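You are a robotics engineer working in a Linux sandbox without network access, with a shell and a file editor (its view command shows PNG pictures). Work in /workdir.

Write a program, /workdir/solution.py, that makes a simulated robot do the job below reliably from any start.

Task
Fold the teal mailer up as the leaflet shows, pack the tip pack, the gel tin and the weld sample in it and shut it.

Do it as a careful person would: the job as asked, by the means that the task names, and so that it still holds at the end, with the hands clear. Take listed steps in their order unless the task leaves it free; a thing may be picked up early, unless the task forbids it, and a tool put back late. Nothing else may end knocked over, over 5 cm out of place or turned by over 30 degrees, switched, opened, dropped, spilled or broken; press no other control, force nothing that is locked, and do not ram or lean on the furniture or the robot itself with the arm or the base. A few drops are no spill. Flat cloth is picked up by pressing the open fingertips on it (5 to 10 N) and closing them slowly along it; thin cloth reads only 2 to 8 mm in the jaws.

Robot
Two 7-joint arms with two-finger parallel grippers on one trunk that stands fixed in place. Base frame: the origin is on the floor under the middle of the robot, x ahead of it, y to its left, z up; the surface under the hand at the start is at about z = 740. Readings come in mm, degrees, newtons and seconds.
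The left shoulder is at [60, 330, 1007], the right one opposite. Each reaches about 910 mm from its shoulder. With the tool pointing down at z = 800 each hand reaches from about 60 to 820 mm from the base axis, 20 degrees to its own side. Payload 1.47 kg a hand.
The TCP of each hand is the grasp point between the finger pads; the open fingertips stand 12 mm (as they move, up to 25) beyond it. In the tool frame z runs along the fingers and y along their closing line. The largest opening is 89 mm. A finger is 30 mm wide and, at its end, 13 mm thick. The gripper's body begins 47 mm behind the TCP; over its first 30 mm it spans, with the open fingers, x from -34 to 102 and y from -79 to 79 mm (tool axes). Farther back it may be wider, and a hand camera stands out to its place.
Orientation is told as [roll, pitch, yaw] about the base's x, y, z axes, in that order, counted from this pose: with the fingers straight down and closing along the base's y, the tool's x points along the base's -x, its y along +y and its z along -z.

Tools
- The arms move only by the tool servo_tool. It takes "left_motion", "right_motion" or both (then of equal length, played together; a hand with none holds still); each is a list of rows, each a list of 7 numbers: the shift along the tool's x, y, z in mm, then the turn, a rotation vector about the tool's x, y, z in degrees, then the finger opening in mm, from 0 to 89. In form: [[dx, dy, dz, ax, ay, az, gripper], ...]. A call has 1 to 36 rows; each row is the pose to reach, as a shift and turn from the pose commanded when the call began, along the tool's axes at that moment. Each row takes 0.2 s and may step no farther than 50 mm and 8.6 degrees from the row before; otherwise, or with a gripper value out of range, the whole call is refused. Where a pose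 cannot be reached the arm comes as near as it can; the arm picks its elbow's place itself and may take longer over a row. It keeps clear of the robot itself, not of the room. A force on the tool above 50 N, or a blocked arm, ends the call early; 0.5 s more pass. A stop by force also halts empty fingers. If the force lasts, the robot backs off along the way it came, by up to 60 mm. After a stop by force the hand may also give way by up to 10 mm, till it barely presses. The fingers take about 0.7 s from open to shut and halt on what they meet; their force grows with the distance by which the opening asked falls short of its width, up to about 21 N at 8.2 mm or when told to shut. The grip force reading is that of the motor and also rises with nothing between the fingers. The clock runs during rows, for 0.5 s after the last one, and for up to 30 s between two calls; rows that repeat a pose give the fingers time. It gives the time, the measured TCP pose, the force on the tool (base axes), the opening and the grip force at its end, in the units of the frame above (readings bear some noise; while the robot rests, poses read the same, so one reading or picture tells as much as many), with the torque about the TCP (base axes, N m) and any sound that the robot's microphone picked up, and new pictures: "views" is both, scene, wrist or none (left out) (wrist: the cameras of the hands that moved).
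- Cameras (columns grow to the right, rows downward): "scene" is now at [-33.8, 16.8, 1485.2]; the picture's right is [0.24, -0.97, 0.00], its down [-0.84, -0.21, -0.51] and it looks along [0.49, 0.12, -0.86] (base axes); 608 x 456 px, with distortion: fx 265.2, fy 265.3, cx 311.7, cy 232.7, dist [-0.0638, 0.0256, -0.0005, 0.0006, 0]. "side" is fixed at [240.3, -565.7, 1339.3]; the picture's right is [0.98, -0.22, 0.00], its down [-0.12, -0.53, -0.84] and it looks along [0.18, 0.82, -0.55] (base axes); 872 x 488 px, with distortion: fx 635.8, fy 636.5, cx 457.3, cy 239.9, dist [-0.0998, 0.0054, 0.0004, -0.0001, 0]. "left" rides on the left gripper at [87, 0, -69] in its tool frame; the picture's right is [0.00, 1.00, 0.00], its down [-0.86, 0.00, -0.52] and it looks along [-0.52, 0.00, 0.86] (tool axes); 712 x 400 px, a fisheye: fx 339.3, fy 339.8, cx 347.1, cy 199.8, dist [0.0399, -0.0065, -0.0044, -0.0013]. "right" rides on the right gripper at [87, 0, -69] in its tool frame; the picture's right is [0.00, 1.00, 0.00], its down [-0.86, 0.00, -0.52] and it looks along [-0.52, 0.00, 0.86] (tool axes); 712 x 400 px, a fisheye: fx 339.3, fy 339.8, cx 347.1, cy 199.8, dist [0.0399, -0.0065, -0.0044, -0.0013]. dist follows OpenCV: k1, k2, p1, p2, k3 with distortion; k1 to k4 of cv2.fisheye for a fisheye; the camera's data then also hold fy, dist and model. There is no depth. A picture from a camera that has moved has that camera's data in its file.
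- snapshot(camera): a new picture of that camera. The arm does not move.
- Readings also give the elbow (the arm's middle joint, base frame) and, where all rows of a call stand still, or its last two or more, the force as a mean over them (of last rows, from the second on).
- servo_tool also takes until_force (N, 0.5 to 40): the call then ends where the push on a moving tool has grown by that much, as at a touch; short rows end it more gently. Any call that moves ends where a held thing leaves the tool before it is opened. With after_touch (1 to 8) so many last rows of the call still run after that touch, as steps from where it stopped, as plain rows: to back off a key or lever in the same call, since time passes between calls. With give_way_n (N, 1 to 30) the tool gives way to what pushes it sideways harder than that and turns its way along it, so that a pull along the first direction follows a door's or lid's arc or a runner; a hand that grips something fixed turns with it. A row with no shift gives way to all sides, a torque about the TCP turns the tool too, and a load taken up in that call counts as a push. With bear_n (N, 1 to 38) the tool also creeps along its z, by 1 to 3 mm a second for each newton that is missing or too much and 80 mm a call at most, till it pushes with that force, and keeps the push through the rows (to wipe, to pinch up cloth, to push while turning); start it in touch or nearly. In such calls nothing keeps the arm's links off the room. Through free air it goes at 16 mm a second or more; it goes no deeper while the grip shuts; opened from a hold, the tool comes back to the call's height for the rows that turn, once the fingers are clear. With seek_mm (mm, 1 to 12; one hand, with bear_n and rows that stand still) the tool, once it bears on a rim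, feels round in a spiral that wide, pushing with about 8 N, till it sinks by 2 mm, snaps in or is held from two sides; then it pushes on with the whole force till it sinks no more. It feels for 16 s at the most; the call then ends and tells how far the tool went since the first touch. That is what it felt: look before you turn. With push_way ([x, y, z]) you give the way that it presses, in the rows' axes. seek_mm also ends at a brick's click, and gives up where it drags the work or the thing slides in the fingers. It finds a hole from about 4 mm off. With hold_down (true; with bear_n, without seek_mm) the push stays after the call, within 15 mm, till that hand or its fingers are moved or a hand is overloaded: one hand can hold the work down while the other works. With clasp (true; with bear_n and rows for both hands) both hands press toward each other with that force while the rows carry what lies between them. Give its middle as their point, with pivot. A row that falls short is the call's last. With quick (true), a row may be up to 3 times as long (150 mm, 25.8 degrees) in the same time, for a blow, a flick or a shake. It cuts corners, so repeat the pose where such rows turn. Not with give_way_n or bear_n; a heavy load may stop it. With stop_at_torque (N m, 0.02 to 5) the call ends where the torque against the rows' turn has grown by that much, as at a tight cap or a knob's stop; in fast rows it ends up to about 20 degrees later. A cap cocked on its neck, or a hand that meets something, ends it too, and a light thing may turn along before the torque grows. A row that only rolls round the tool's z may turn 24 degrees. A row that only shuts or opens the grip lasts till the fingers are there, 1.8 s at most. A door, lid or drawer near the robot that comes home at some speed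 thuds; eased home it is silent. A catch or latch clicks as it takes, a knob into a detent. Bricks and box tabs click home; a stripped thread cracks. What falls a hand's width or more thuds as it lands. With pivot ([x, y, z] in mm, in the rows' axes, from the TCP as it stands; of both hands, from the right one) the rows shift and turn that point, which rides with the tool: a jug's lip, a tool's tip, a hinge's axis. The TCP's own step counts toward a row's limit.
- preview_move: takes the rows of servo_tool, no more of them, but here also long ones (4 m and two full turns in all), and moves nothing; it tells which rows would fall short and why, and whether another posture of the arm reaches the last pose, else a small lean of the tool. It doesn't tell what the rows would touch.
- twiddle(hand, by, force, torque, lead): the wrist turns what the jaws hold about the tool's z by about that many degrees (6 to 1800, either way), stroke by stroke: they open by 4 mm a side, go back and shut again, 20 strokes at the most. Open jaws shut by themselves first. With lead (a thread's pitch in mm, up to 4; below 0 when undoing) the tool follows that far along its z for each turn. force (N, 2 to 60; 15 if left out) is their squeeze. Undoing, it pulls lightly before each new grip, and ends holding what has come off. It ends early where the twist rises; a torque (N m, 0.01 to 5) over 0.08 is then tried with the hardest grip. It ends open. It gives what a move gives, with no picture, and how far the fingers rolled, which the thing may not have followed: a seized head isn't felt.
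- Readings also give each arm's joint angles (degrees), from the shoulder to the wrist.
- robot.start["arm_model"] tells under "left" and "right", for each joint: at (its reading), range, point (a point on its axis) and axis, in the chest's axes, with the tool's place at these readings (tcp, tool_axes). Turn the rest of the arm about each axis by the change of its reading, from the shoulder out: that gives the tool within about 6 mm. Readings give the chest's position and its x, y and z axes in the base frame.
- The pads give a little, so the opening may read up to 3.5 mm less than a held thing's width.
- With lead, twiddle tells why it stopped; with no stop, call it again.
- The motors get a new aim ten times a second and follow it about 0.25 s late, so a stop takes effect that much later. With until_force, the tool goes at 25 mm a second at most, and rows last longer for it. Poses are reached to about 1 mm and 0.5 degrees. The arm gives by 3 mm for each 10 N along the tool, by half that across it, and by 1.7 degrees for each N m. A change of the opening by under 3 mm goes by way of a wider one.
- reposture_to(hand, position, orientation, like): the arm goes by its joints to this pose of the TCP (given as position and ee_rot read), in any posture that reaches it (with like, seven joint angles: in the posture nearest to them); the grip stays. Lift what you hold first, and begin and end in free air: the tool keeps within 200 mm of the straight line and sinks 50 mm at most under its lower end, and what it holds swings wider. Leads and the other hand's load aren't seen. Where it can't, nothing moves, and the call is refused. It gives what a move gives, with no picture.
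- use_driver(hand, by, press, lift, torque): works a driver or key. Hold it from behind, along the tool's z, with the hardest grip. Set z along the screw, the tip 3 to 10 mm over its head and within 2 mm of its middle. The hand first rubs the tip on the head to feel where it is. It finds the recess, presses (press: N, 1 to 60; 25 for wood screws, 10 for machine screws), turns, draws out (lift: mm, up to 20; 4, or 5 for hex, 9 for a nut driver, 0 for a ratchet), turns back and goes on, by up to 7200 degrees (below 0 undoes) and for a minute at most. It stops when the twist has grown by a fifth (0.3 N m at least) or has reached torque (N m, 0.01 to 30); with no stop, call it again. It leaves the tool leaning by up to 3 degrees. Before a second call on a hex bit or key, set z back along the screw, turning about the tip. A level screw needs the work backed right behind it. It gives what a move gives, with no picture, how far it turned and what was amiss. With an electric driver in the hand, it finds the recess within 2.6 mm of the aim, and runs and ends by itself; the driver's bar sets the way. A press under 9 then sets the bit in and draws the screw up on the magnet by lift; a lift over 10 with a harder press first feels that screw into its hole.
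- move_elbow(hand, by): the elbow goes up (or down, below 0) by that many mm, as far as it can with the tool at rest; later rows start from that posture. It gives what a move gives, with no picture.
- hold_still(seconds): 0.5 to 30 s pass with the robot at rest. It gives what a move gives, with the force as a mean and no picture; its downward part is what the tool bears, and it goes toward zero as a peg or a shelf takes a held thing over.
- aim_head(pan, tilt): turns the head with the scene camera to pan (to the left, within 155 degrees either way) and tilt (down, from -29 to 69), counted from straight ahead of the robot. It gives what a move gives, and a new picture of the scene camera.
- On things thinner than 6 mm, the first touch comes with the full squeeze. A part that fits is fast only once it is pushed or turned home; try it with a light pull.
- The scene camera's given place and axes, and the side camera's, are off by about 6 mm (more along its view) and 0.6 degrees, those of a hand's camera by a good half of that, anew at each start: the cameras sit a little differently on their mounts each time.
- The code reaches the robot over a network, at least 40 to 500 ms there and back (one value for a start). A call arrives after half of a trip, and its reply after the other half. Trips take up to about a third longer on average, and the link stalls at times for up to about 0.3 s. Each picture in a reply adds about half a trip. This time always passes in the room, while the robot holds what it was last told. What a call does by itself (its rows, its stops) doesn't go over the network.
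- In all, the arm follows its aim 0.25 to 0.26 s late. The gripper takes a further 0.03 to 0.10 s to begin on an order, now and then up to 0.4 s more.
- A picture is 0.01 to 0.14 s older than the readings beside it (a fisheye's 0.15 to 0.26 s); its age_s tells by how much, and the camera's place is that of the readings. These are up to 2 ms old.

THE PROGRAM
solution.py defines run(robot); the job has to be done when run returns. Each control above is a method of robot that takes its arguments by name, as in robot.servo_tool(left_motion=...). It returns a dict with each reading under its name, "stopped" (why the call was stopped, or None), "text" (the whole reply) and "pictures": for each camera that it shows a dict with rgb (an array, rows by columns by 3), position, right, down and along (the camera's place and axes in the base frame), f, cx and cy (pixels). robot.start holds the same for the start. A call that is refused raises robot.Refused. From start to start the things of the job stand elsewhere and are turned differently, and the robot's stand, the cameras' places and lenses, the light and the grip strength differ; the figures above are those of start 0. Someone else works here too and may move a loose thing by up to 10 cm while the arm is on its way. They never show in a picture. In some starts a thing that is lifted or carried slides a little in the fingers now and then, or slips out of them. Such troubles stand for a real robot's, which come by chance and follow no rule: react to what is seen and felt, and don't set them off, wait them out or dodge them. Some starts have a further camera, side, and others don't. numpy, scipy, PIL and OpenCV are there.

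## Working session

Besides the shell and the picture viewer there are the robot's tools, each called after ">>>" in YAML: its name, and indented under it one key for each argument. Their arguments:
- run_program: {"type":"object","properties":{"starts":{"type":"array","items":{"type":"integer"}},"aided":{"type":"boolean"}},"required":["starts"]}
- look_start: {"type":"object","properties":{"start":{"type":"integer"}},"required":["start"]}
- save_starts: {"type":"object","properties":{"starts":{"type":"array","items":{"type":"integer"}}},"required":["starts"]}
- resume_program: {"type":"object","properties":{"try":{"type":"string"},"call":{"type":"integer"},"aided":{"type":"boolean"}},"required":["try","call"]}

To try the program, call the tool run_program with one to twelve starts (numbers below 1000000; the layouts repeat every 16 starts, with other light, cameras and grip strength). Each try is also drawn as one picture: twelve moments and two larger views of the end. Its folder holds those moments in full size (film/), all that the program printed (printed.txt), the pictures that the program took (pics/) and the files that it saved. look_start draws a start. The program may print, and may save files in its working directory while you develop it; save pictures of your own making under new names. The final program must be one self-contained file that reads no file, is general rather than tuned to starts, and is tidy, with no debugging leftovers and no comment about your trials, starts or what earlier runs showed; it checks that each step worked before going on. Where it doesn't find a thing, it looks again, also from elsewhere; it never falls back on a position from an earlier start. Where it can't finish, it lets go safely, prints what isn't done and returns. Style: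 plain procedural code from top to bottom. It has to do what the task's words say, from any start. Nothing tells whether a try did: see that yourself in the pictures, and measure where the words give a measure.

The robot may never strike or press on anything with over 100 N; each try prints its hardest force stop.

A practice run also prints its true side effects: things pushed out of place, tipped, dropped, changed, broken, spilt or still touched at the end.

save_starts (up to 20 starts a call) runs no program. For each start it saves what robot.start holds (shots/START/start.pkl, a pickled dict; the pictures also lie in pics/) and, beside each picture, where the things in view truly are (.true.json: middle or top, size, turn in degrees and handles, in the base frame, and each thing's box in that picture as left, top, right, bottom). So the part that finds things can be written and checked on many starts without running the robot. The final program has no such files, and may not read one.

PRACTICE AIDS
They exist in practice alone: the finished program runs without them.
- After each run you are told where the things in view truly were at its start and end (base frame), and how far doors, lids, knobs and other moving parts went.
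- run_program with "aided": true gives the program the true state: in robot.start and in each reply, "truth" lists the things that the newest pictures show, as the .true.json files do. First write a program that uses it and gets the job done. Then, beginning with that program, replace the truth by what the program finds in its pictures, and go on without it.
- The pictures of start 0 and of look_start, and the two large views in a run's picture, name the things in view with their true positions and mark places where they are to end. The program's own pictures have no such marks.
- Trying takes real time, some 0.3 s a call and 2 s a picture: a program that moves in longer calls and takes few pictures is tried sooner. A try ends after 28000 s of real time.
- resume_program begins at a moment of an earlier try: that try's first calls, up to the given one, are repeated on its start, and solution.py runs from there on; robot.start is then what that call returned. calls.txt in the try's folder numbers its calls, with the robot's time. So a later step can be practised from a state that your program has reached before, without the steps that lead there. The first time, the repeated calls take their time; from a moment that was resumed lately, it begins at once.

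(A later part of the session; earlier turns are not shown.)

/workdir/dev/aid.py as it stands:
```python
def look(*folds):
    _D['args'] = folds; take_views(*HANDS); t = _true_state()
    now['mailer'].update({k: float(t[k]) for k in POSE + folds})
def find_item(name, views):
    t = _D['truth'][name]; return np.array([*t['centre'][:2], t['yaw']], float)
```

```bash
cd /workdir && ls && wc -l src/*.py dev/p.py dev/aid.py && cat src/a_model.py src/b_vision.py
```

```text
__pycache__
dev
ed.py
fake.py
keep
kin.py
lay.py
lg
mk
mk.sh
off.py
pics
rs
runs
shots
solution.py
src
start0
t1.py
t2.py
t3.py
t4.py
tmp
tools.py
v.png
v1.py
v2.py
vv.py
  126 src/a_model.py
  129 src/b_vision.py
  250 src/c_arms.py
  115 src/d_survey.py
  326 src/e_fold.py
  186 src/f_pack.py
   43 src/g_run.py
   73 dev/p.py
    5 dev/aid.py
 1253 total
"""Fold the teal mailer, pack the three samples into it and shut it.

Lengths are in mm and angles in degrees. The mailer's frame stands on the bench under the middle
of the base panel: u runs to its right, v from the front wall toward the lid, z up.
"""
import re
from collections import namedtuple

import cv2
import numpy as np
from scipy.optimize import least_squares
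from scipy.spatial.transform import Rotation

UP = np.array([0., 0., 1.])
FRONT = np.array([0., -1., 0.])
HANDS = ('left', 'right')
SIDE = {'left': -1, 'right': 1}
OTHER = {'left': 'right', 'right': 'left'}
CARD = 2.7

# What the program knows at the moment: the last reply, the commanded pose of each hand
# (TCP, axes, opening), the mailer's pose and fold angles, and the cameras' mount errors.
now = {}


class Failed(Exception):
    """A step that cannot be finished."""


def require(good, trouble):
    if not good:
        raise Failed(trouble)


# ---------------------------------------------------------------- geometry

def turn(axis, angle):
    x, y, z = np.asarray(axis, float) / np.linalg.norm(axis)
    cross = np.array([[0, -z, y], [z, 0, -x], [-y, x, 0]])
    return np.eye(3) + np.sin(np.radians(angle)) * cross + (1 - np.cos(np.radians(angle))) * cross @ cross


def wrap(angle):
    return (angle + 180) % 360 - 180


def bearing(vector):
    return np.degrees(np.arctan2(vector[1], vector[0]))


def polar(hinge, flat, angle, radius):
    """The point at this radius from a hinge, raised by the angle from the direction `flat`."""
    a = np.radians(angle)
    return np.asarray(hinge, float) + radius * (np.cos(a) * np.asarray(flat, float) + np.sin(a) * UP)


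def mirrored(half):
    return half + [(-u, v) for u, v in half[::-1] if u]


def blank_panels():
    """name: (parent, direction away from the hinge, hinge's distance, outline), parents first."""
    panels = {
        'base': (None, None, 0, mirrored([(93.2, -51.5), (93.2, 51.5)])),
        'front wall': ('base', (0, -1, 0), 51.5,
                       mirrored([(90, -51.5), (90, -109.5), (10, -109.5), (7, -102.5), (0, -99.5)])),
        'back wall': ('base', (0, 1, 0), 51.5, mirrored([(90, 51.5), (90, 109.4)])),
        'lid': ('back wall', (0, 1, 0), 109.4, mirrored([(82, 109.4), (82, 209)])),
        'tuck flap': ('lid', (0, 1, 0), 209, mirrored([(78, 209), (78, 242), (73, 255), (60, 260)]))}
    ear = np.array([(90, 55), (138, 55), (138, 92), (112, 106), (90, 107)])
    for side, s in SIDE.items():
        for name, parent, hinge, outline in (
                ('front ear', 'front wall', 90, ear * [1, -1]),
                ('back ear', 'back wall', 90, ear),
                ('outer wall', 'base', 93.2, [(93.2, -52), (151, -52), (151, 52), (93.2, 52)]),
                ('wall top', f'{side} outer wall', 151, [(151, -50), (158, -50), (158, 50), (151, 50)]),
                ('inner wall', f'{side} wall top', 158, [(158, -48.5), (215, -45.5), (215, 45.5), (158, 48.5)]),
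                ('lid wing', 'lid', 82, [(82, 110), (100, 117), (113, 129), (131.5, 153), (131.5, 185), (82, 202)])):
            panels[f'{side} {name}'] = (parent, (s, 0, 0), hinge, np.array(outline) * [s, 1])
    return panels


PANELS = blank_panels()


def edge_samples(spacing=5.):
    """Points along all panels' edges in the flat blank: panel number, place, outward direction."""
    owner, places, outward = [], [], []
    for number, (_, _, _, outline) in enumerate(PANELS.values()):
        corners = np.column_stack([outline, np.zeros(len(outline))])
        sense = np.sign(cv2.contourArea(np.float32(outline), True))
        for a, b in zip(corners, np.roll(corners, -1, 0)):
            length = np.linalg.norm(b - a)
            for t in np.arange(spacing / 2, length - 1, spacing):
                owner.append(number)
                places.append(a + (b - a) * t / length)
                outward.append(sense * np.cross(b - a, UP) / length)
    return np.array(owner), np.array(places), np.array(outward)


EDGE_OWNER, EDGE_PLACE, EDGE_OUT = edge_samples()


def panel_frames(state):
    """For each panel, the axes and origin that take it from the flat blank to the base frame."""
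    frames = {'base': (turn(UP, state['yaw']), np.array([state['x'], state['y'], now['bench'] + CARD / 2]))}
    for name, (parent, away, hinge, _) in list(PANELS.items())[1:]:
        axes, origin = frames[parent]
        fold, pivot = turn((away[1], -away[0], 0), state[name]), np.array(away) * hinge
        frames[name] = (axes @ fold, origin + axes @ (pivot - fold @ pivot))
    return [np.array(part) for part in zip(*frames.values())]


def on_panel(name, u, v):
    """Where a place of the flat blank now is, in the mailer's frame."""
    axes, origin = (part[list(PANELS).index(name)] for part in panel_frames(now['mailer']))
    return to_box(origin + axes @ [u, v, 0])


def folded_edges(state):
    """The edge samples in the base frame: places, outward directions and their panels' normals."""
    axes, origins = (part[EDGE_OWNER] for part in panel_frames(state))
    return (np.einsum('nij,nj->ni', axes, EDGE_PLACE) + origins,
            np.einsum('nij,nj->ni', axes, EDGE_OUT), axes[:, :, 2])


# ---------------------------------------------------------------- pictures

POSE = ('x', 'y', 'yaw')


def view_of(camera, picture):
    """A picture with its `teal` map: +1 on the mailer, -1 on wood and cut edges, 0 on greys."""
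    rgb = cv2.GaussianBlur(np.float32(picture['rgb']), (0, 0), 0.8)
    red, green = rgb[..., 0], rgb[..., 1]
    hue = (green - red) / (green + red + 16)
    wood = min(np.percentile(hue[red >= np.percentile(red, 70)], 30), -0.06)
    teal = np.clip(hue / 0.12 - 0.3, 0, 1) - np.clip(2.5 * hue / wood - 1, 0, 1)
    return dict(picture, camera=camera, smooth=rgb, teal=np.float32(teal), tint=green - red)


def camera_frame(view, mount=None):
    mount = now['mount'][view['camera']] if mount is None else mount
    axes = np.column_stack([view['right'], view['down'], view['along']])
    return view['position'] + axes @ mount[:3], axes @ Rotation.from_rotvec(mount[3:], degrees=True).as_matrix()


def project(view, points, mount=None):
    """Pixels of base-frame points; those outside the lens's field land far off the picture."""
    eye, axes = camera_frame(view, mount)
    x, y, z = np.moveaxis((points - eye) @ axes, -1, 0)
    k = view['dist']
    radius = np.hypot(x, y) + 1e-9
    off_axis = np.arctan2(radius, z)
    if view['model'] == 'fisheye':
        scale = off_axis * np.polyval([k[3], k[2], k[1], k[0], 1], off_axis ** 2) / radius
        a, b = x * scale, y * scale
    else:
        x, y = x / np.maximum(z, 1), y / np.maximum(z, 1)
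        r2 = x * x + y * y
        scale = np.polyval([k[4], k[1], k[0], 1], r2)
        a = x * scale + 2 * k[2] * x * y + k[3] * (r2 + 2 * x * x)
        b = y * scale + 2 * k[3] * x * y + k[2] * (r2 + 2 * y * y)
    pixels = np.stack([view['f'] * a + view['cx'], view['fy'] * b + view['cy']], -1)
    return np.where(off_axis[..., None] < 1.15, pixels, -999.)


def sample(image, pixels):
    return cv2.remap(image, np.float32(pixels), None, cv2.INTER_LINEAR)


def seen_edges(view, edges, mount=None):
    """Pixels of the edges of the faces that the camera sees, and outward normals in the picture."""
    places, outward, normals = edges
    facing = np.sign(np.sum((view['position'] - places) * normals, -1, keepdims=True))
    places = places + normals * facing * CARD / 2
    pixels, beyond, along = project(view, np.array([places, places + outward, places + np.cross(outward, normals)]), mount)
    across = (along - pixels)[..., ::-1] * [1, -1]
    across *= np.sign(np.sum(across * (beyond - pixels), -1, keepdims=True))
    return pixels, across / (np.linalg.norm(across, axis=-1, keepdims=True) + 1e-9)


def edge_hits(views, state):
    """For each edge sample, how clearly the views show teal just inside it and brown just outside."""
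    edges, hits = folded_edges(state), 0
    for view in views:
        pixels, across = seen_edges(view, edges)
        teal = sample(view['teal'], pixels[:, None] + np.array([-2., -4.5, 2., 4.5])[:, None] * across[:, None])
        hits = hits + np.mean(np.clip(teal[:, :2], 0, 1) * np.clip(-teal[:, 2:], 0, 1), 1)
    return hits


def nearest_edges(view, edges, reach):
    """The samples that have a teal-to-brown edge within reach, those edges' pixels and their normals."""
    pixels, across = seen_edges(view, edges)
    steps = np.arange(-reach - 3., reach + 4)
    lines = pixels[:, None] + steps[:, None] * across[:, None]
    teal, tint = sample(view['teal'], lines), sample(view['tint'], lines)
    drop = tint[:, :-1] - tint[:, 1:]
    is_edge = ((teal[:, :-5] > 0.5) & (teal[:, 5:] < -0.5)
               & (drop[:, 2:-2] >= drop[:, 1:-3]) & (drop[:, 2:-2] > drop[:, 3:-1]))
    found = np.flatnonzero(is_edge.any(1))
    window = np.argmin(np.where(is_edge[found], abs(steps[2:-3] + 0.5), 99), 1)[:, None] + np.arange(5)
    weights = np.maximum(drop[found[:, None], window], 1e-3)
    offset = np.sum(weights * (steps[window] + 0.5), 1) / weights.sum(1)
    return found, pixels[found] + offset[:, None] * across[found], across[found]


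def refine(views, state, free, reaches=(10, 6, 4, 3), cameras=()):
    """Fit the free values of the state, and the mount errors of the given cameras, to the edges seen."""
    state, prior = dict(state), np.array([state[name] for name in free] + [0.] * 6 * len(cameras))
    stiffness = np.array([0.3 if name in POSE else 0.15 for name in free] + [.5, .5, .5, 4, 4, 4] * len(cameras))
    for reach in reaches:
        edges = folded_edges(state)
        matches = [nearest_edges(view, edges, reach) for view in views]

        def misfit(values):
            edges = folded_edges({**state, **dict(zip(free, values))})
            mounts = dict(zip(cameras, values[len(free):].reshape(-1, 6)))
            errors = []
            for view, (found, pixels, across) in zip(views, matches):
                placed = seen_edges(view, [part[found] for part in edges], mounts.get(view['camera']))[0]
                errors.append(np.sum((placed - pixels) * across, 1))
            errors = np.concatenate(errors)
            return np.r_[errors / np.sqrt(1 + abs(errors) * 5 / reach + (errors * 2 / reach) ** 2), (values - prior) * stiffness]

        guess = np.concatenate([[state[name] for name in free], *(now['mount'][camera] for camera in cameras)])
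        values = least_squares(misfit, guess, max_nfev=8).x
        state.update(zip(free, values))
        now['mount'].update(zip(cameras, values[len(free):].reshape(-1, 6)))
    return state


def search_pose(views, state, span, spin):
    """The pose within span mm and spin degrees of the state's at which its outline fits best."""
    places, outward, _ = (part[::4] for part in folded_edges(state))
    middle = np.array([state['x'], state['y'], 0])
    grid = np.arange(-span, span + 1., 10)
    shifts = np.stack(np.meshgrid(grid, grid, [0]), -1).reshape(-1, 1, 3)
    best = (-1, state)
    for angle in np.arange(-spin, spin + 1., 5):
        inner, outer = ((places + d * outward - middle) @ turn(UP, angle).T + middle + shifts for d in (-9, 9))
        score = sum(np.sum(np.clip(sample(view['teal'], project(view, inner)), 0, 1)
                           * np.clip(-sample(view['teal'], project(view, outer)), 0, 1), 1) for view in views)
        dx, dy, _ = shifts[score.argmax(), 0]
        if score.max() > best[0]:
            best = (score.max(), dict(state, x=state['x'] + dx, y=state['y'] + dy, yaw=wrap(state['yaw'] + angle)))
    return best[1]


def look(*folds):
    """Update the mailer's pose, and measure the given folds, with both hands' cameras."""
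    now['mailer'] = refine(take_views(*HANDS), now['mailer'], POSE + folds)
```

```bash
cd /workdir && cat src/c_arms.py src/d_survey.py
```

```text
# ---------------------------------------------------------------- arms

Pose = namedtuple('Pose', 'tcp axes opening')
FINGERS_DOWN = np.diag([-1., 1., -1.])


def note(reply):
    now['reply'] = reply
    now['clicks'] += len(re.findall('heard.*click', reply['text']))
    return reply


def wait(seconds):
    note(now['robot'].hold_still(seconds=seconds))


def measured(hand):
    turned = Rotation.from_euler('xyz', now['reply'][hand + '_ee_rot'], degrees=True).as_matrix()
    return Pose(np.array(now['reply'][hand + '_position']), turned @ FINGERS_DOWN, now[hand].opening)


def force_on(hand):
    """The force on the tool in the mailer's axes."""
    return box_axes().T @ now['reply'][hand + '_contact_force']


def gap(hand):
    return now['reply'][hand + '_grip_width']


def turn_between(a, b):
    return Rotation.from_matrix(a.axes.T @ b.axes).as_rotvec(degrees=True)


def play(ways, step=40., spin=8., **options):
    """Take the hands through their lists of poses together, in rows of at most step mm and spin degrees."""
    rows = {hand: [now[hand]] for hand in ways}
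    for goals in zip(*ways.values()):
        legs = [(rows[hand][-1], goal) for hand, goal in zip(ways, goals)]
        count = max(max(np.linalg.norm(b.tcp - a.tcp) / step, np.linalg.norm(turn_between(a, b)) / spin) for a, b in legs)
        count = max(1, int(np.ceil(count - 1e-6)))
        for hand, (a, b) in zip(ways, legs):
            for t in np.arange(1, count + 1) / count:
                turned = Rotation.from_rotvec(t * turn_between(a, b), degrees=True).as_matrix()
                rows[hand].append(Pose(a.tcp + t * (b.tcp - a.tcp), a.axes @ turned, a.opening + t * (b.opening - a.opening)))
    for first in range(1, len(rows[hand]), 36):
        parts = {hand: rows[hand][first:first + 36] for hand in ways}
        motions = {hand + '_motion': [[*(now[hand].axes.T @ (row.tcp - now[hand].tcp)).tolist(),
                                       *turn_between(now[hand], row).tolist(), float(np.clip(row.opening, 0, 89))]
                                      for row in part] for hand, part in parts.items()}
        reply = note(now['robot'].servo_tool(**motions, **options))
        stop, short = reply['stopped'], 'out of reach' in reply['text']
        for hand, part in parts.items():
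            now[hand] = part[-1]
            if stop or short:
                now[hand] = measured(hand)
                miss = np.linalg.norm(now[hand].tcp - part[-1].tcp) + np.linalg.norm(turn_between(now[hand], part[-1]))
                require(stop or miss < 12, f'the {hand} hand cannot reach its place')
        if stop and 'held thing' in stop:
            row = int(re.search(r'row (\d+)', stop).group(1))
            return play({hand: rows[hand][min(first + row, len(rows[hand]) - 1):] for hand in ways}, 48, 8.4, **options)
        if stop:
            require('as much as was asked' in stop, stop)
            return True
    return False


def move(hand, *poses, **options):
    """Move one hand through the poses; tells whether an `until_force` touch ended the move."""
    return play({hand: poses}, **options)


def grip(hand, *openings):
    move(hand, *(now[hand]._replace(opening=opening) for opening in openings))


def shifted(pose, shift, opening=None):
    """The pose moved along the mailer's axes."""
    return Pose(pose.tcp + box_axes() @ shift, pose.axes, pose.opening if opening is None else opening)


def nudge(hand, *shifts, **options):
    return move(hand, *(shifted(now[hand], shift) for shift in shifts), **options)


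def settle(hand):
    """Take out what the arm misses of its commanded place."""
    goal = now[hand].tcp
    for _ in range(3):
        miss = goal - measured(hand).tcp
        if np.linalg.norm(miss) < 0.6:
            break
        move(hand, now[hand]._replace(tcp=now[hand].tcp + miss))


def bear(hand, force, tolerance=2.):
    """Lower or raise the hand till it presses down with this force."""
    stiffness = 3.5
    for _ in range(5):
        before = force_on(hand)[2]
        if abs(force - before) < tolerance:
            break
        sink = np.clip((force - before) / stiffness, -5, 4)
        nudge(hand, (0, 0, -sink))
        if min(before, force_on(hand)[2]) > 2 and abs(sink) > 0.8:
            stiffness = np.clip((force_on(hand)[2] - before) / sink, 1.2, 6)


def shoulder(hand):
    return np.array([60., -330. * SIDE[hand], 1007.])


def upright(heading):
    """Fingers down, with the camera's side toward this bearing."""
    return turn(UP, heading + 180) @ FINGERS_DOWN


def tilt_to(fingers):
    """The shortest turn from straight down to this direction."""
    axis = np.cross(-UP, fingers) + [1e-12, 0, 0]
    return turn(axis, np.degrees(np.arctan2(np.linalg.norm(axis), -fingers[2])))


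def headings(hand, pose):
    """Bearings of the wrist from the shoulder and of the camera's side, at most half a turn apart."""
    arm = bearing(pose.tcp - 247 * pose.axes[:, 2] - shoulder(hand))
    return arm, arm + wrap(bearing(tilt_to(pose.axes[:, 2]).T @ pose.axes[:, 0]) - arm)


def raised(pose, height):
    return pose._replace(tcp=np.maximum(pose.tcp, [-np.inf, -np.inf, now['bench'] + height]))


def travel(hand, goal, over=0.):
    """Go up to a height over the bench, across and down, turning the way that the wrist allows."""
    a, b = raised(now[hand], over), raised(goal, over)
    first, last = headings(hand, a)[1], headings(hand, b)[1]
    way = []
    for t in np.linspace(0, 1, int(abs(last - first) // 45) + 2)[1:-1]:
        axes = tilt_to((1 - t) * a.axes[:, 2] + t * b.axes[:, 2]) @ upright(first + t * (last - first))
        way.append(Pose(a.tcp + t * (b.tcp - a.tcp), axes, a.opening + t * (b.opening - a.opening)))
    move(hand, a, *way, b, goal)


def arm_at(hand, joints):
    """The TCP, the tool's axes and the joints' places at these joint angles."""
    start = now['robot'].start
    model, axes, origin, places = now['arms'][hand], np.transpose(start['chest axes']), np.array(start['chest position']), []
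    for axis, point, reading, angle in zip(model['axis'], model['point'], model['at'], joints):
        places.append(origin + axes @ point)
        axes = axes @ turn(axis, angle - reading)
        origin = places[-1] - axes @ point
    return origin + axes @ model['tcp'], axes @ np.transpose(model['tool_axes']), places


def joints_for(hand, pose, elbow):
    """Joint angles that reach the pose with the elbow up and swung outward by `elbow` degrees.

    The shoulder can take each posture in two ways; the right arm gets the one that lets it stretch out.
    """
    def misfit(joints):
        tcp, axes, places = arm_at(hand, joints)
        reach, upper_arm = places[5] - places[0], places[3] - places[0]
        side = np.cross(UP, reach)
        swing = np.degrees(np.arctan2(upper_arm @ side, upper_arm @ np.cross(reach, side) / np.linalg.norm(reach)))
        return np.r_[tcp - pose.tcp, 3 * turn_between(pose, Pose(tcp, axes, 0)), 0.1 * (swing + SIDE[hand] * elbow)]

    arm, camera = headings(hand, pose)
    low, high = np.transpose(now['arms'][hand]['range'])
    guess = np.clip([SIDE[hand] * arm, 15, 0, 120, 0, 45, SIDE[hand] * (arm - camera)], low + 3, high - 3)
    joints = least_squares(misfit, guess, bounds=(low + 2, high - 2), max_nfev=40).x
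    twin = np.r_[wrap(joints[0] + 180), -joints[1], wrap(joints[2] + 180), joints[3:]]
    if hand == 'right':
        return joints if joints[1] > 0 else twin
    return min(joints, twin, key=lambda option: max(abs(option[0]), abs(option[2])))


def hover(hand, goal, over=290., elbow=None):
    """Rise, swing the arm into a good posture above the goal and come down to it."""
    elbow = {'left': 5, 'right': 25}[hand] if elbow is None else elbow
    start, above = raised(now[hand], over), raised(goal, over)
    move(hand, start, start._replace(opening=goal.opening))
    try:
        note(now['robot'].reposture_to(
            hand=hand, position=above.tcp.tolist(), like=joints_for(hand, above, elbow).tolist(),
            orientation=Rotation.from_matrix(above.axes @ FINGERS_DOWN).as_euler('xyz', degrees=True).tolist()))
        now[hand] = measured(hand)
        require(not now['reply']['stopped'], now['reply']['stopped'])
    except now['robot'].Refused:
        pass
    travel(hand, goal, over)


def park(*hands):
    """Put the hands high up at their own sides, with their cameras looking across the bench."""
    for hand in hands:
        place = np.array([400., 130. - 330. * SIDE[hand], now['bench'] + 340])
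        if np.linalg.norm(now[hand].tcp - place) > 5:
            hover(hand, Pose(place, upright(-90 * SIDE[hand]), 89), elbow=20)


# ---------------------------------------------------------------- poses in the mailer's frame

def box_axes():
    return turn(UP, now['mailer']['yaw'])


def to_base(point):
    return np.array([now['mailer']['x'], now['mailer']['y'], now['bench']]) + box_axes() @ point


def to_box(point):
    return box_axes().T @ (point - to_base((0, 0, 0)))


def leaning(toward_u, toward_v, camera):
    """Tool axes with the wrist leaning by these angles and the camera on the given side."""
    z = -np.array([np.tan(np.radians(toward_u)), np.tan(np.radians(toward_v)), 1])
    z /= np.linalg.norm(z)
    y = np.cross(z, camera)
    y /= np.linalg.norm(y)
    return box_axes() @ np.column_stack([np.cross(y, z), y, z])


def tip_reach(opening):
    """How far the fingertips stand beyond the TCP."""
    return np.sqrt(55 ** 2 - (opening / 2 - 8.1) ** 2) - 29.7


def tips_at(point, axes, opening=0., offset=(0, 0, 0)):
    """The pose that puts the middle of the fingertips, or a place offset from it in tool axes, at the point."""
    return Pose(to_base(point) - axes @ np.add(offset, [0, 0, tip_reach(opening)]), axes, opening)


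def pad_at(point, axes, opening, side, along=0.):
    """The pose that puts the pad's end of the finger on the given side at the point."""
    return tips_at(point, axes, opening, (along, np.sign(axes[:, 1] @ box_axes() @ side) * opening / 2, 0))


def push_at(point, axes, way):
    """The pose in which the shut fingertips, pushing along `way`, touch a panel whose middle plane is at the point."""
    x, y, _ = abs(axes.T @ box_axes() @ way)
    return tips_at(point - np.multiply(way, 15 * x + 7 * y + CARD / 2), axes)


def face(hinge, flat, angle, radius):
    """A point on the outer face of a panel that is folded up by the angle."""
    return polar(polar(hinge, flat, angle, radius), flat, angle - 90, CARD / 2)


# ---------------------------------------------------------------- survey and placing

CELL = 3.
CELLS = np.stack(np.meshgrid(np.arange(120., 900, CELL), np.arange(-480., 780, CELL), [0.]), -1)[:, :, 0]
MID_BENCH = (abs(CELLS[..., 0] - 450) < 200) & (abs(CELLS[..., 1] - 100) < 380)
BLANK_MIDDLE = np.array([0., 30., 0.])


def take_views(*cameras):
    wait(0.5)
    return [view_of(camera, now['robot'].snapshot(camera=camera)['pictures'][camera]) for camera in cameras]


def from_above(view, layer, height=0.):
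    """A layer of the view, laid onto the grid of cells at this height over the bench."""
    return sample(view[layer], project(view, CELLS + (now['bench'] + height) * UP))


def find_blank(views):
    """The flat blank's state, searched for around the largest teal patch on the bench."""
    teal = np.uint8(sum(from_above(view, 'teal') for view in views) > 0.7)
    count, labels, stats, _ = cv2.connectedComponentsWithStats(cv2.erode(teal, np.ones((9, 9))))
    require(count > 1, 'the mailer is not to be seen')
    x, y, _ = CELLS[labels == 1 + stats[1:, cv2.CC_STAT_AREA].argmax()].mean(0)
    state = search_pose(views, dict.fromkeys(PANELS, 0.) | {'x': x, 'y': y, 'yaw': 0.}, 100, 180)
    return refine(views, state, POSE, (16, 10, 6))


def feel_bench():
    """Measure the bench's height by touching the blank."""
    middle = to_base(BLANK_MIDDLE)
    hover('left', Pose(middle + 70 * UP, upright(0), 0))
    require(nudge('left', (0, 0, -90), step=2.5, until_force=4), 'the bench is not to be felt')
    now['bench'] = measured('left').tcp[2] - tip_reach(0) - CARD
    nudge('left', (0, 0, 60))


def survey():
    """Find the blank, and learn from it how the cameras sit on their mounts."""
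    park(*HANDS)
    views = take_views('scene', *HANDS)
    now['mailer'] = find_blank(views)
    feel_bench()
    for hand, s in SIDE.items():
        for heading, place in ((0, (20, -60 * s, 130)), (0, (70, -110 * s, 250)), (100 * s, (0, -80 * s, 250))):
            hover(hand, Pose(to_base(BLANK_MIDDLE) + place, turn((1, 0, 0), 20 * s) @ upright(heading), 89))
            views += take_views(hand)
        park(hand)
    now['mailer'] = refine(views, now['mailer'], POSE, (16, 10, 6, 4, 3), ('scene', *HANDS))


def unlike_wood(view, height=0.):
    """For each cell, how far its colour is from the bench's: 0 for bare wood, about 1 for grey."""
    rgb = from_above(view, 'smooth', height) + 6
    colour = np.log(rgb[..., [0, 2]] / rgb[..., [1]])
    wood = np.median(colour[MID_BENCH & (from_above(view, 'teal', height) < -0.3)], 0)
    return np.linalg.norm(colour - wood, axis=-1) / np.linalg.norm(wood)


def choose_work_place():
    """The blank's pose that suits both arms and leaves room around it on the bench."""
    view = take_views('scene')[0]
    free = cv2.medianBlur(np.uint8((unlike_wood(view) < 0.4) | (from_above(view, 'teal') > 0.3)), 7)
    room = CELL * (cv2.distanceTransform(free, cv2.DIST_L2, 5) - cv2.distanceTransform(1 - free, cv2.DIST_L2, 5))
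    needed = np.vstack([EDGE_PLACE, [(u, v, 0) for u in (-270, -240, 240) for v in (-40, 0, 40)]])

    def cost(place):
        points = needed @ turn(UP, place['yaw']).T + [place['x'], place['y'], 0]
        clearance = sample(room, ((points - CELLS[0, 0]) / CELL)[None, :, :2]).min()
        cramped = 325 - np.hypot(*([place['x'], place['y']] - shoulder('left')[:2]))
        return 5 * max(0, 22 - clearance) + 3 * max(0, cramped) + np.hypot(place['x'] - 380, place['y'] - 245)

    return min(({'x': x, 'y': y, 'yaw': bearing([x, y, 0] - shoulder('left')) - 92}
                for x in np.arange(350., 460, 5) for y in np.arange(180., 300, 5)), key=cost)


def drag_pose(hand, shift, angle, height):
    spun = turn(UP, angle)
    axes = spun @ turn((1, 0, 0), 12 * SIDE[hand]) @ upright(0)
    tips = to_base(BLANK_MIDDLE) + shift + spun @ [0, -100 * SIDE[hand], CARD + 1.3 + height]
    return Pose(tips - tip_reach(0) * axes[:, 2], axes, 0)


def drag(shift, angle):
    """Slide and turn the flat blank under the fingertips of both hands; it lags them by about a third."""
    def both(stages, **options):
        return play({hand: [drag_pose(hand, shift * (1.4 * t - 0.2), angle * 1.6 * (t - 0.5), height)
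                            for t, height in stages] for hand in HANDS}, **options)

    both([(0, 40)])
    both([(0, 3)], step=10)
    both([(0, -3)], step=3)
    both([(t, -3) for t in (0.2, 0.4, 0.6, 0.8, 1)], step=5, spin=3, until_force=20)
    play({hand: [shifted(now[hand], 20 * UP), shifted(now[hand], 150 * UP)] for hand in HANDS})
    x, y, _ = to_base(BLANK_MIDDLE) + shift - turn(UP, angle) @ box_axes() @ BLANK_MIDDLE
    now['mailer'].update(x=x, y=y, yaw=wrap(now['mailer']['yaw'] + angle))


def place_blank():
    """Drag the blank to the work place. It is brought near before it is turned far."""
    park(*HANDS)
    goal = choose_work_place()
    middle = [goal['x'], goal['y'], now['bench']] + turn(UP, goal['yaw']) @ BLANK_MIDDLE
    for hand in HANDS:
        hover(hand, drag_pose(hand, 0, 0, 150))
    for _ in range(20):
        look()
        shift, angle = middle - to_base(BLANK_MIDDLE), wrap(goal['yaw'] - now['mailer']['yaw'])
        distance = np.linalg.norm(shift)
        if distance < 9 and abs(angle) < 3:
            return
        drag(shift * min(1, 60 / distance), np.clip(angle, -28, 28) if distance < 60 else 0)
    raise Failed('the blank does not follow the fingers')
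```

```bash
cd /workdir && cat src/e_fold.py
```

```text
# ---------------------------------------------------------------- holding the mailer

def outward(hand):
    return np.array([SIDE[hand], 0., 0.])


def facing(hand):
    """A camera side toward the front that the hand's wrist can take."""
    return (-0.36, -1, 0) if hand == 'left' else FRONT


def stands(fold, least, most=180):
    require(least <= now['mailer'][fold] <= most, f"the {fold} stands at {now['mailer'][fold]:.0f} degrees")


def press_on(hand, u, v, axes, opening=0., force=22.):
    """Hold the card down with the fingertips."""
    low = min((axes @ [x, y, 0])[2] for x in (-13, 13) for y in (-opening / 2 - 6, opening / 2 + 6))
    touch = tips_at((u, v, CARD - low), axes, opening)
    move(hand, shifted(touch, 100 * UP), shifted(touch, 70 * UP))
    require(not move(hand, shifted(touch, 6 * UP), step=5, until_force=6), 'something is under the holding hand')
    move(hand, shifted(touch, -3 * UP), step=3)
    bear(hand, force, 3)


def flap_holder(hand, u=132):
    """Where and how the hand holds its own side flap down."""
    return u * SIDE[hand], -5, leaning(18 * SIDE[hand], 9, (SIDE[hand], 0.5, 0)), 50


def base_holder(hand):
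    """Where and how the hand holds the base down between the walls."""
    return 54 * SIDE[hand], -10, leaning(12 * SIDE[hand], 0, facing(hand)), 0


def hover_to_hold(hand, u, v, axes, opening, height=150, **options):
    hover(hand, tips_at((u, v, height), axes, opening), **options)


def lift_off(hand, height=150):
    opening = now[hand].opening + 8 * (now[hand].opening > 0)
    move(hand, now[hand]._replace(opening=opening), shifted(now[hand], height * UP, opening))


def wall_pinch(hand, lean, height, opening):
    return tips_at((89.7 * SIDE[hand], -29, height), leaning(0, lean, FRONT), opening)


def pinch_wall(hand, lean):
    """Hold the box by its finished side wall."""
    move(hand, wall_pinch(hand, lean, 85, 30))
    require(not move(hand, wall_pinch(hand, lean, 35, 30), step=5, until_force=6), 'a finger met the side wall')
    move(hand, wall_pinch(hand, lean, 35, 15), wall_pinch(hand, lean, 35, 0))
    grip(hand, 0)
    require(6 < gap(hand) < 15, f'the {hand} wall is not in the fingers')
    bear(hand, 5)


def leave_wall(hand):
    grip(hand, 15, 30, 30)
    nudge(hand, 45 * UP, (100 * SIDE[hand], -20, 100))


def catch_edge(hand, edge, away, axes, opening, force):
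    """Set the outer finger on the bench beside a free edge and press its pad on that edge.

    Returns the place that the pad is commanded to.
    """
    move(hand, pad_at(edge + 8 * away + 50 * UP, axes, opening, away))
    require(not move(hand, pad_at(edge + 8 * away + 4 * UP, axes, opening, away), step=5, until_force=6),
            'something lies beside the edge')
    settle(hand)
    nudge(hand, -4 * UP, step=2)
    bear(hand, 3, 1.2)
    for inward in (8, 3, 2, 2, 2, 2, 2, 2):
        nudge(hand, -inward * away, step=2)
        if force_on(hand) @ away > force:
            break
    return to_box(now[hand].tcp - pad_at((0, 0, 0), axes, opening, away).tcp + to_base((0, 0, 0)))


# ---------------------------------------------------------------- front wall, back wall and ears

def raise_front():
    """Tip the base up about the back crease to get hold of the front wall, then lay the base down again."""
    camera, back_hinge = (-1, 0, 0), np.array([45, 51.5, 0])
    axes, holder = leaning(0, 6, camera), (45, 80, leaning(-30, 15, -FRONT), 0)
    hover('right', pad_at((45, -118, 130), axes, 50, FRONT))
    hover_to_hold('left', *holder, elbow=35)
    look()
    press_on('left', *holder, 20)
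    pad = catch_edge('right', back_hinge + 161 * FRONT, FRONT, axes, 50, 7)
    radius = (pad - back_hinge) @ FRONT
    move('right', *(pad_at(polar(pad - radius * FRONT, FRONT, angle, radius), axes, 50, FRONT) for angle in range(2, 51, 2)))
    nudge('right', (0, -30, 10))

    axes, back_hinge = leaning(0, 0, camera), back_hinge + [0, 1.5, 0]
    move('right', *(pad_at((45, -119, z), axes, 89, FRONT) for z in (120, 18)))
    move('right', *(pad_at(polar(back_hinge, FRONT, angle, 158) - 22 * UP, axes, 89, FRONT) for angle in range(15, 55, 3)))
    crease = polar(back_hinge, FRONT, 48, 103)
    move('right', tips_at(crease + [0, -1, 12], axes, 60), *(tips_at(crease + 6 * UP, axes, g) for g in (20, 0, 0, 0)), step=8)
    require(1.2 < gap('right') < 7, 'the front wall is not in the fingers')
    nudge('left', 120 * UP, (-80, 0, 160))
    move('right', tips_at((45, -51.5, 5), axes), step=10)
    grip('right', 15, 50, 50)
    nudge('right', (0, -10, 70), (0, -40, 130))
    now['mailer'].update({'front wall': 52, 'back wall': 20})
    look('front wall', 'back wall')
    stands('front wall', 30)


def fold_front():
    """Push the front wall far past upright, so that it springs back to upright."""
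    hinge, axes = (45, -51.5, CARD / 2), leaning(0, -20, (-1, 0, 0))
    holder = (45, 36, leaning(-30, 20, -FRONT), 0)
    hover('right', tips_at((45, -125, 120), axes))
    hover_to_hold('left', *holder, elbow=35)
    look()
    press_on('left', *holder)

    def push(angle):
        return tips_at(face(hinge, FRONT, angle, 46) + 9 * FRONT, axes)

    first = now['mailer']['front wall'] - 3
    move('right', tips_at((45, -119, 70), axes), shifted(push(first), 28 * FRONT - 6 * UP))
    move('right', *(push(angle) for angle in np.linspace(first, 156, 12)))
    wait(3)
    move('right', *(push(angle) for angle in range(150, 59, -10)))
    nudge('right', (0, -20, 100))
    lift_off('left')
    now['mailer']['front wall'] = 84
    look('front wall', 'back wall')
    stands('front wall', 74)


def fold_back():
    """Raise the lid with the back wall, then slide down and push the wall far past upright."""
    hinge, flat = (30, 51.5, CARD / 2), -FRONT

    def push(place, angle):
        axes = leaning(-10, np.interp(angle, [30, 90], [0, 25]), (-1, 0, 0))
        return tips_at(np.maximum(place + 9 * flat, [-np.inf, -np.inf, 4]), axes)

    def under_edge(angle):
        return push(polar(hinge, flat, angle, 205) - UP * (25 * np.sin(np.radians(angle)) + max(0, 60 - angle) / 4), angle)

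    def on_face(*places):
        return [push(face(hinge, flat, angle, radius), angle + 30 * (radius < 100)) for angle, radius in places]

    first = min(now['mailer']['back wall'], 60)
    hover_to_hold('right', *flap_holder('right', 183))
    hover('left', raised(shifted(under_edge(first), 20 * flat), 250))
    look()
    press_on('right', *flap_holder('right', 183))
    move('left', raised(shifted(under_edge(first), 20 * flat), 200), shifted(under_edge(first), 20 * flat))
    move('left', *(under_edge(angle) for angle in np.linspace(first, 65, 10)))
    move('left', *on_face(*((angle, np.interp(angle, [70, 100], [178, 160])) for angle in range(70, 131, 5))))
    move('left', *on_face((120, 160), (110, 160), (105, 160)))
    move('left', *on_face((103, 85)), step=20)
    move('left', *on_face(*((angle, 85) for angle in range(105, 141, 5)), (141, 70), (143, 55), (148, 50), (150, 50)))
    wait(3)
    move('left', *on_face((140, 50), (130, 50), *((angle, 55) for angle in range(120, 79, -10)), (70, 65)))
    nudge('left', (0, 40, 200))
    lift_off('right')
    now['mailer']['back wall'] = 86
    look('back wall', 'lid')
    stands('back wall', 76)


def push_ear(hand, end, first, last, height, axes_at):
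    """Sweep an ear inward about its upright crease. `end` is -1 at the front and 1 at the back."""
    s = SIDE[hand]

    def push(angle):
        cos, sin = np.cos(np.radians(angle)), np.sin(np.radians(angle))
        radius = np.interp(angle, [40, 85, 95, 125], [42, 31, 31, 40])
        return push_at((s * (90 + radius * cos), end * (52.5 - radius * sin), height), axes_at(angle), (-s * sin, -end * cos, 0))

    travel(hand, shifted(push(first), (20 * s, 0, 30)), 100)
    move(hand, *(push(angle) for angle in np.linspace(first, last, int(last - first) // 10 + 1)))
    wait(2)
    move(hand, *(push(angle) for angle in np.linspace(last, min(last, 95), 6)))
    nudge(hand, (25 * s, 0, 0), (60 * s, -10, 60), (60 * s, -10, 100))


def fold_ears(hand):
    """Turn both ears of the hand's side inward while the other hand holds the base."""
    s, mailer = SIDE[hand], now['mailer']
    back, front = f'{hand} back ear', f'{hand} front ear'
    under_wing, behind = leaning(38 * s, 0, outward(hand)), leaning(25 * s, -21, facing(hand))
    hover_to_hold(OTHER[hand], *base_holder(OTHER[hand]), 170)
    hover(hand, tips_at((165 * s, 70, 100), under_wing))
    look(back, front)
    press_on(OTHER[hand], *base_holder(OTHER[hand]))
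    if now['mailer'][back] < 25:
        push_ear(hand, 1, -30, 80, 22, lambda angle: under_wing)
        now['mailer'][back] = 42
    hover(hand, tips_at((170 * s, 0, 120), behind), elbow=35 if hand == 'right' else 0)
    look(back)
    if now['mailer'][back] < 76:
        push_ear(hand, 1, min(now['mailer'][back] - 25, 30), 148, 18, lambda angle: behind)
    if now['mailer'][front] < 76:
        push_ear(hand, -1, min(now['mailer'][front] - 22, 30), 148, 16,
                 lambda angle: leaning(s * np.interp(angle, [20, 90], [30, 15]), 0, facing(hand)))
    lift_off(OTHER[hand], 170)
    now['mailer'].update({back: 85, front: 85})
    look(back, front, 'front wall', 'back wall')
    stands(back, 72)
    stands(front, 72)


def square_walls():
    """Push the front and back walls upright again, so that the ears lie low for the side walls."""
    front, back = leaning(-15, 0, facing('left')), leaning(-10, 0, facing('left'))
    hover_to_hold('right', *flap_holder('right'))
    hover('left', push_at((-60, -75, 130), front, -FRONT))
    look()
    press_on('right', *flap_holder('right'))
    move('left', push_at((-60, -75, 90), front, -FRONT), push_at((-60, -72, 42), front, -FRONT))
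    move('left', push_at((-60, -47, 42), front, -FRONT), step=8)
    wait(2)
    move('left', push_at((-60, -70, 42), front, -FRONT), step=8)
    behind = on_panel('lid', 0, 260)[1] + 30
    move('left', shifted(now['left'], 100 * UP),
         *(push_at((-40, v, z), back, FRONT) for v, z in ((-60, 250), (behind, 250), (behind, 195))))
    move('left', push_at((-40, 33, 195), back, FRONT), step=15)
    wait(2)
    move('left', push_at((-40, 95, 195), back, FRONT), step=15)
    move('left', push_at((-40, 95, 260), back, FRONT), push_at((-170, 0, 260), back, FRONT))
    lift_off('right')
    look('front wall', 'back wall', 'lid')
    stands('front wall', 77)
    stands('back wall', 80)


# ---------------------------------------------------------------- side walls

def outer_pad(hand, u, z, lean, opening):
    return pad_at((u * SIDE[hand], -10, z), leaning(lean * SIDE[hand], 0, FRONT), opening, outward(hand))


def inner_pad(hand, u, z, lean, opening):
    return pad_at((u * SIDE[hand], -10, z), leaning(lean * SIDE[hand], 0, FRONT), opening, -outward(hand))


def raise_side(hand):
    """Curl the side flap's end off the bench, get hold of it and stand the outer wall up."""
    away = outward(hand)

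    def on_arc(hinge, angle, radius):
        u, _, z = polar(hinge, (1, 0, 0), angle, radius)
        return u, z

    pad = catch_edge(hand, 215 * away + [0, -10, 0], away, leaning(6 * SIDE[hand], 0, FRONT), 40, 4.5)
    hinge, radius = (153.2, 0, pad[2]), abs(pad[0]) - 153.2
    move(hand, *(outer_pad(hand, *on_arc(hinge, angle, radius), 6 + angle / 6, 40) for angle in range(3, 67, 3)))
    wait(2)
    move(hand, *(outer_pad(hand, *on_arc(hinge, angle, radius + slack), lean, 40)
                 for angle, slack, lean in ((62, 8, 17), (45, 14, 18), (25, 14, 20))), outer_pad(hand, 222, 8, 20, 40), step=10)
    move(hand, *(outer_pad(hand, u, z, 20, 40) for u, z in ((203, 8), (192, 20), (182, 31), (172, 37), (166, 39))), step=8)
    move(hand, *(outer_pad(hand, 166, 39, 20, opening) for opening in (30, 20, 10, 0, 0, 0)))
    require(1.2 < gap(hand) < 7, f'the {hand} flap is not in the fingers')

    def holding(angle):
        lean = np.interp(angle, [10, 90], [20, 5])
        return outer_pad(hand, *on_arc(polar((94.6, 0, CARD / 2), (1, 0, 0), angle, 58), 90 - lean, 33), lean, 0)

    move(hand, *(holding(angle) for angle in range(10, 96, 5)))
    wait(2)
    move(hand, *(holding(angle) for angle in range(90, 54, -5)))
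    grip(hand, 16, 16)
    nudge(hand, 13 * away + 50 * UP, 55 * away + 50 * UP)
    now['mailer'].update({f'{hand} outer wall': 54, f'{hand} wall top': 13, f'{hand} inner wall': 3})


def lock_side(hand):
    """Bend the inner wall over the ears and press it down till its tab clicks."""
    axes = leaning(0, 0, FRONT)
    move(hand, *(inner_pad(hand, *place) for place in (
        (190, 125, 15, 10), (185, 76, 15, 10), (150, 74, 20, 30), (125, 78, 20, 40), (101, 80, 20, 50))), step=15)
    move(hand, *(inner_pad(hand, u, z, 20, 55) for u, z in ((85, 77), (75, 70), (68, 62), (55, 62))), step=4)
    move(hand, *(outer_pad(hand, *place) for place in (
        (97, 45, 20, 47), (97, 39, 12, 43), (97, 35, 3, 38), (98, 30, -7, 31))), step=5, spin=3)
    move(hand, *(outer_pad(hand, 96.5, 29, -8, opening) for opening in (25, 19, 13, 7, 7)))
    move(hand, *[tips_at((90 * SIDE[hand], -10, 30), axes, 4)] * 2, spin=3)
    require(6 < gap(hand) < 16, f'the {hand} wall is not doubled in the fingers')
    for _ in range(3):
        if force_on(hand)[2] < 18:
            nudge(hand, -4 * UP, step=2)
    grip(hand, 25, 25)
    move(hand, tips_at((90 * SIDE[hand], -10, 75), axes, 25), *[outer_pad(hand, 90, 75, 6, 0)] * 3)
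    move(hand, outer_pad(hand, 90, 63, 6, 0), step=5)
    bear(hand, 12)
    move(hand, outer_pad(hand, 90, 90, 6, 0), outer_pad(hand, 130, 140, 6, 60))
    now['mailer'].update({f'{hand} outer wall': 90, f'{hand} wall top': 80, f'{hand} inner wall': 100})


def fold_side(hand):
    """Fold one side wall. The other hand holds its own flap, or its wall once that is done."""
    other, folds = OTHER[hand], [f'{hand} {name}' for name in ('outer wall', 'wall top', 'inner wall')]
    by_wall = now['mailer'][f'{other} outer wall'] > 80
    if by_wall:
        hover(other, wall_pinch(other, 0, 130, 30))
    else:
        hover_to_hold(other, *flap_holder(other))
    hover(hand, outer_pad(hand, 210, 140, 6, 40))
    look()
    if by_wall:
        pinch_wall(other, 0)
    else:
        press_on(other, *flap_holder(other))
    look()
    if now['mailer'][folds[0]] < 35:
        raise_side(hand)
        look(*folds)
        stands(folds[0], 35)
    clicks = now['clicks']
    lock_side(hand)
    if by_wall:
        leave_wall(other)
    else:
        lift_off(other)
    look(*folds)
    require(now['clicks'] > clicks, f'the tab of the {hand} wall did not click')
```

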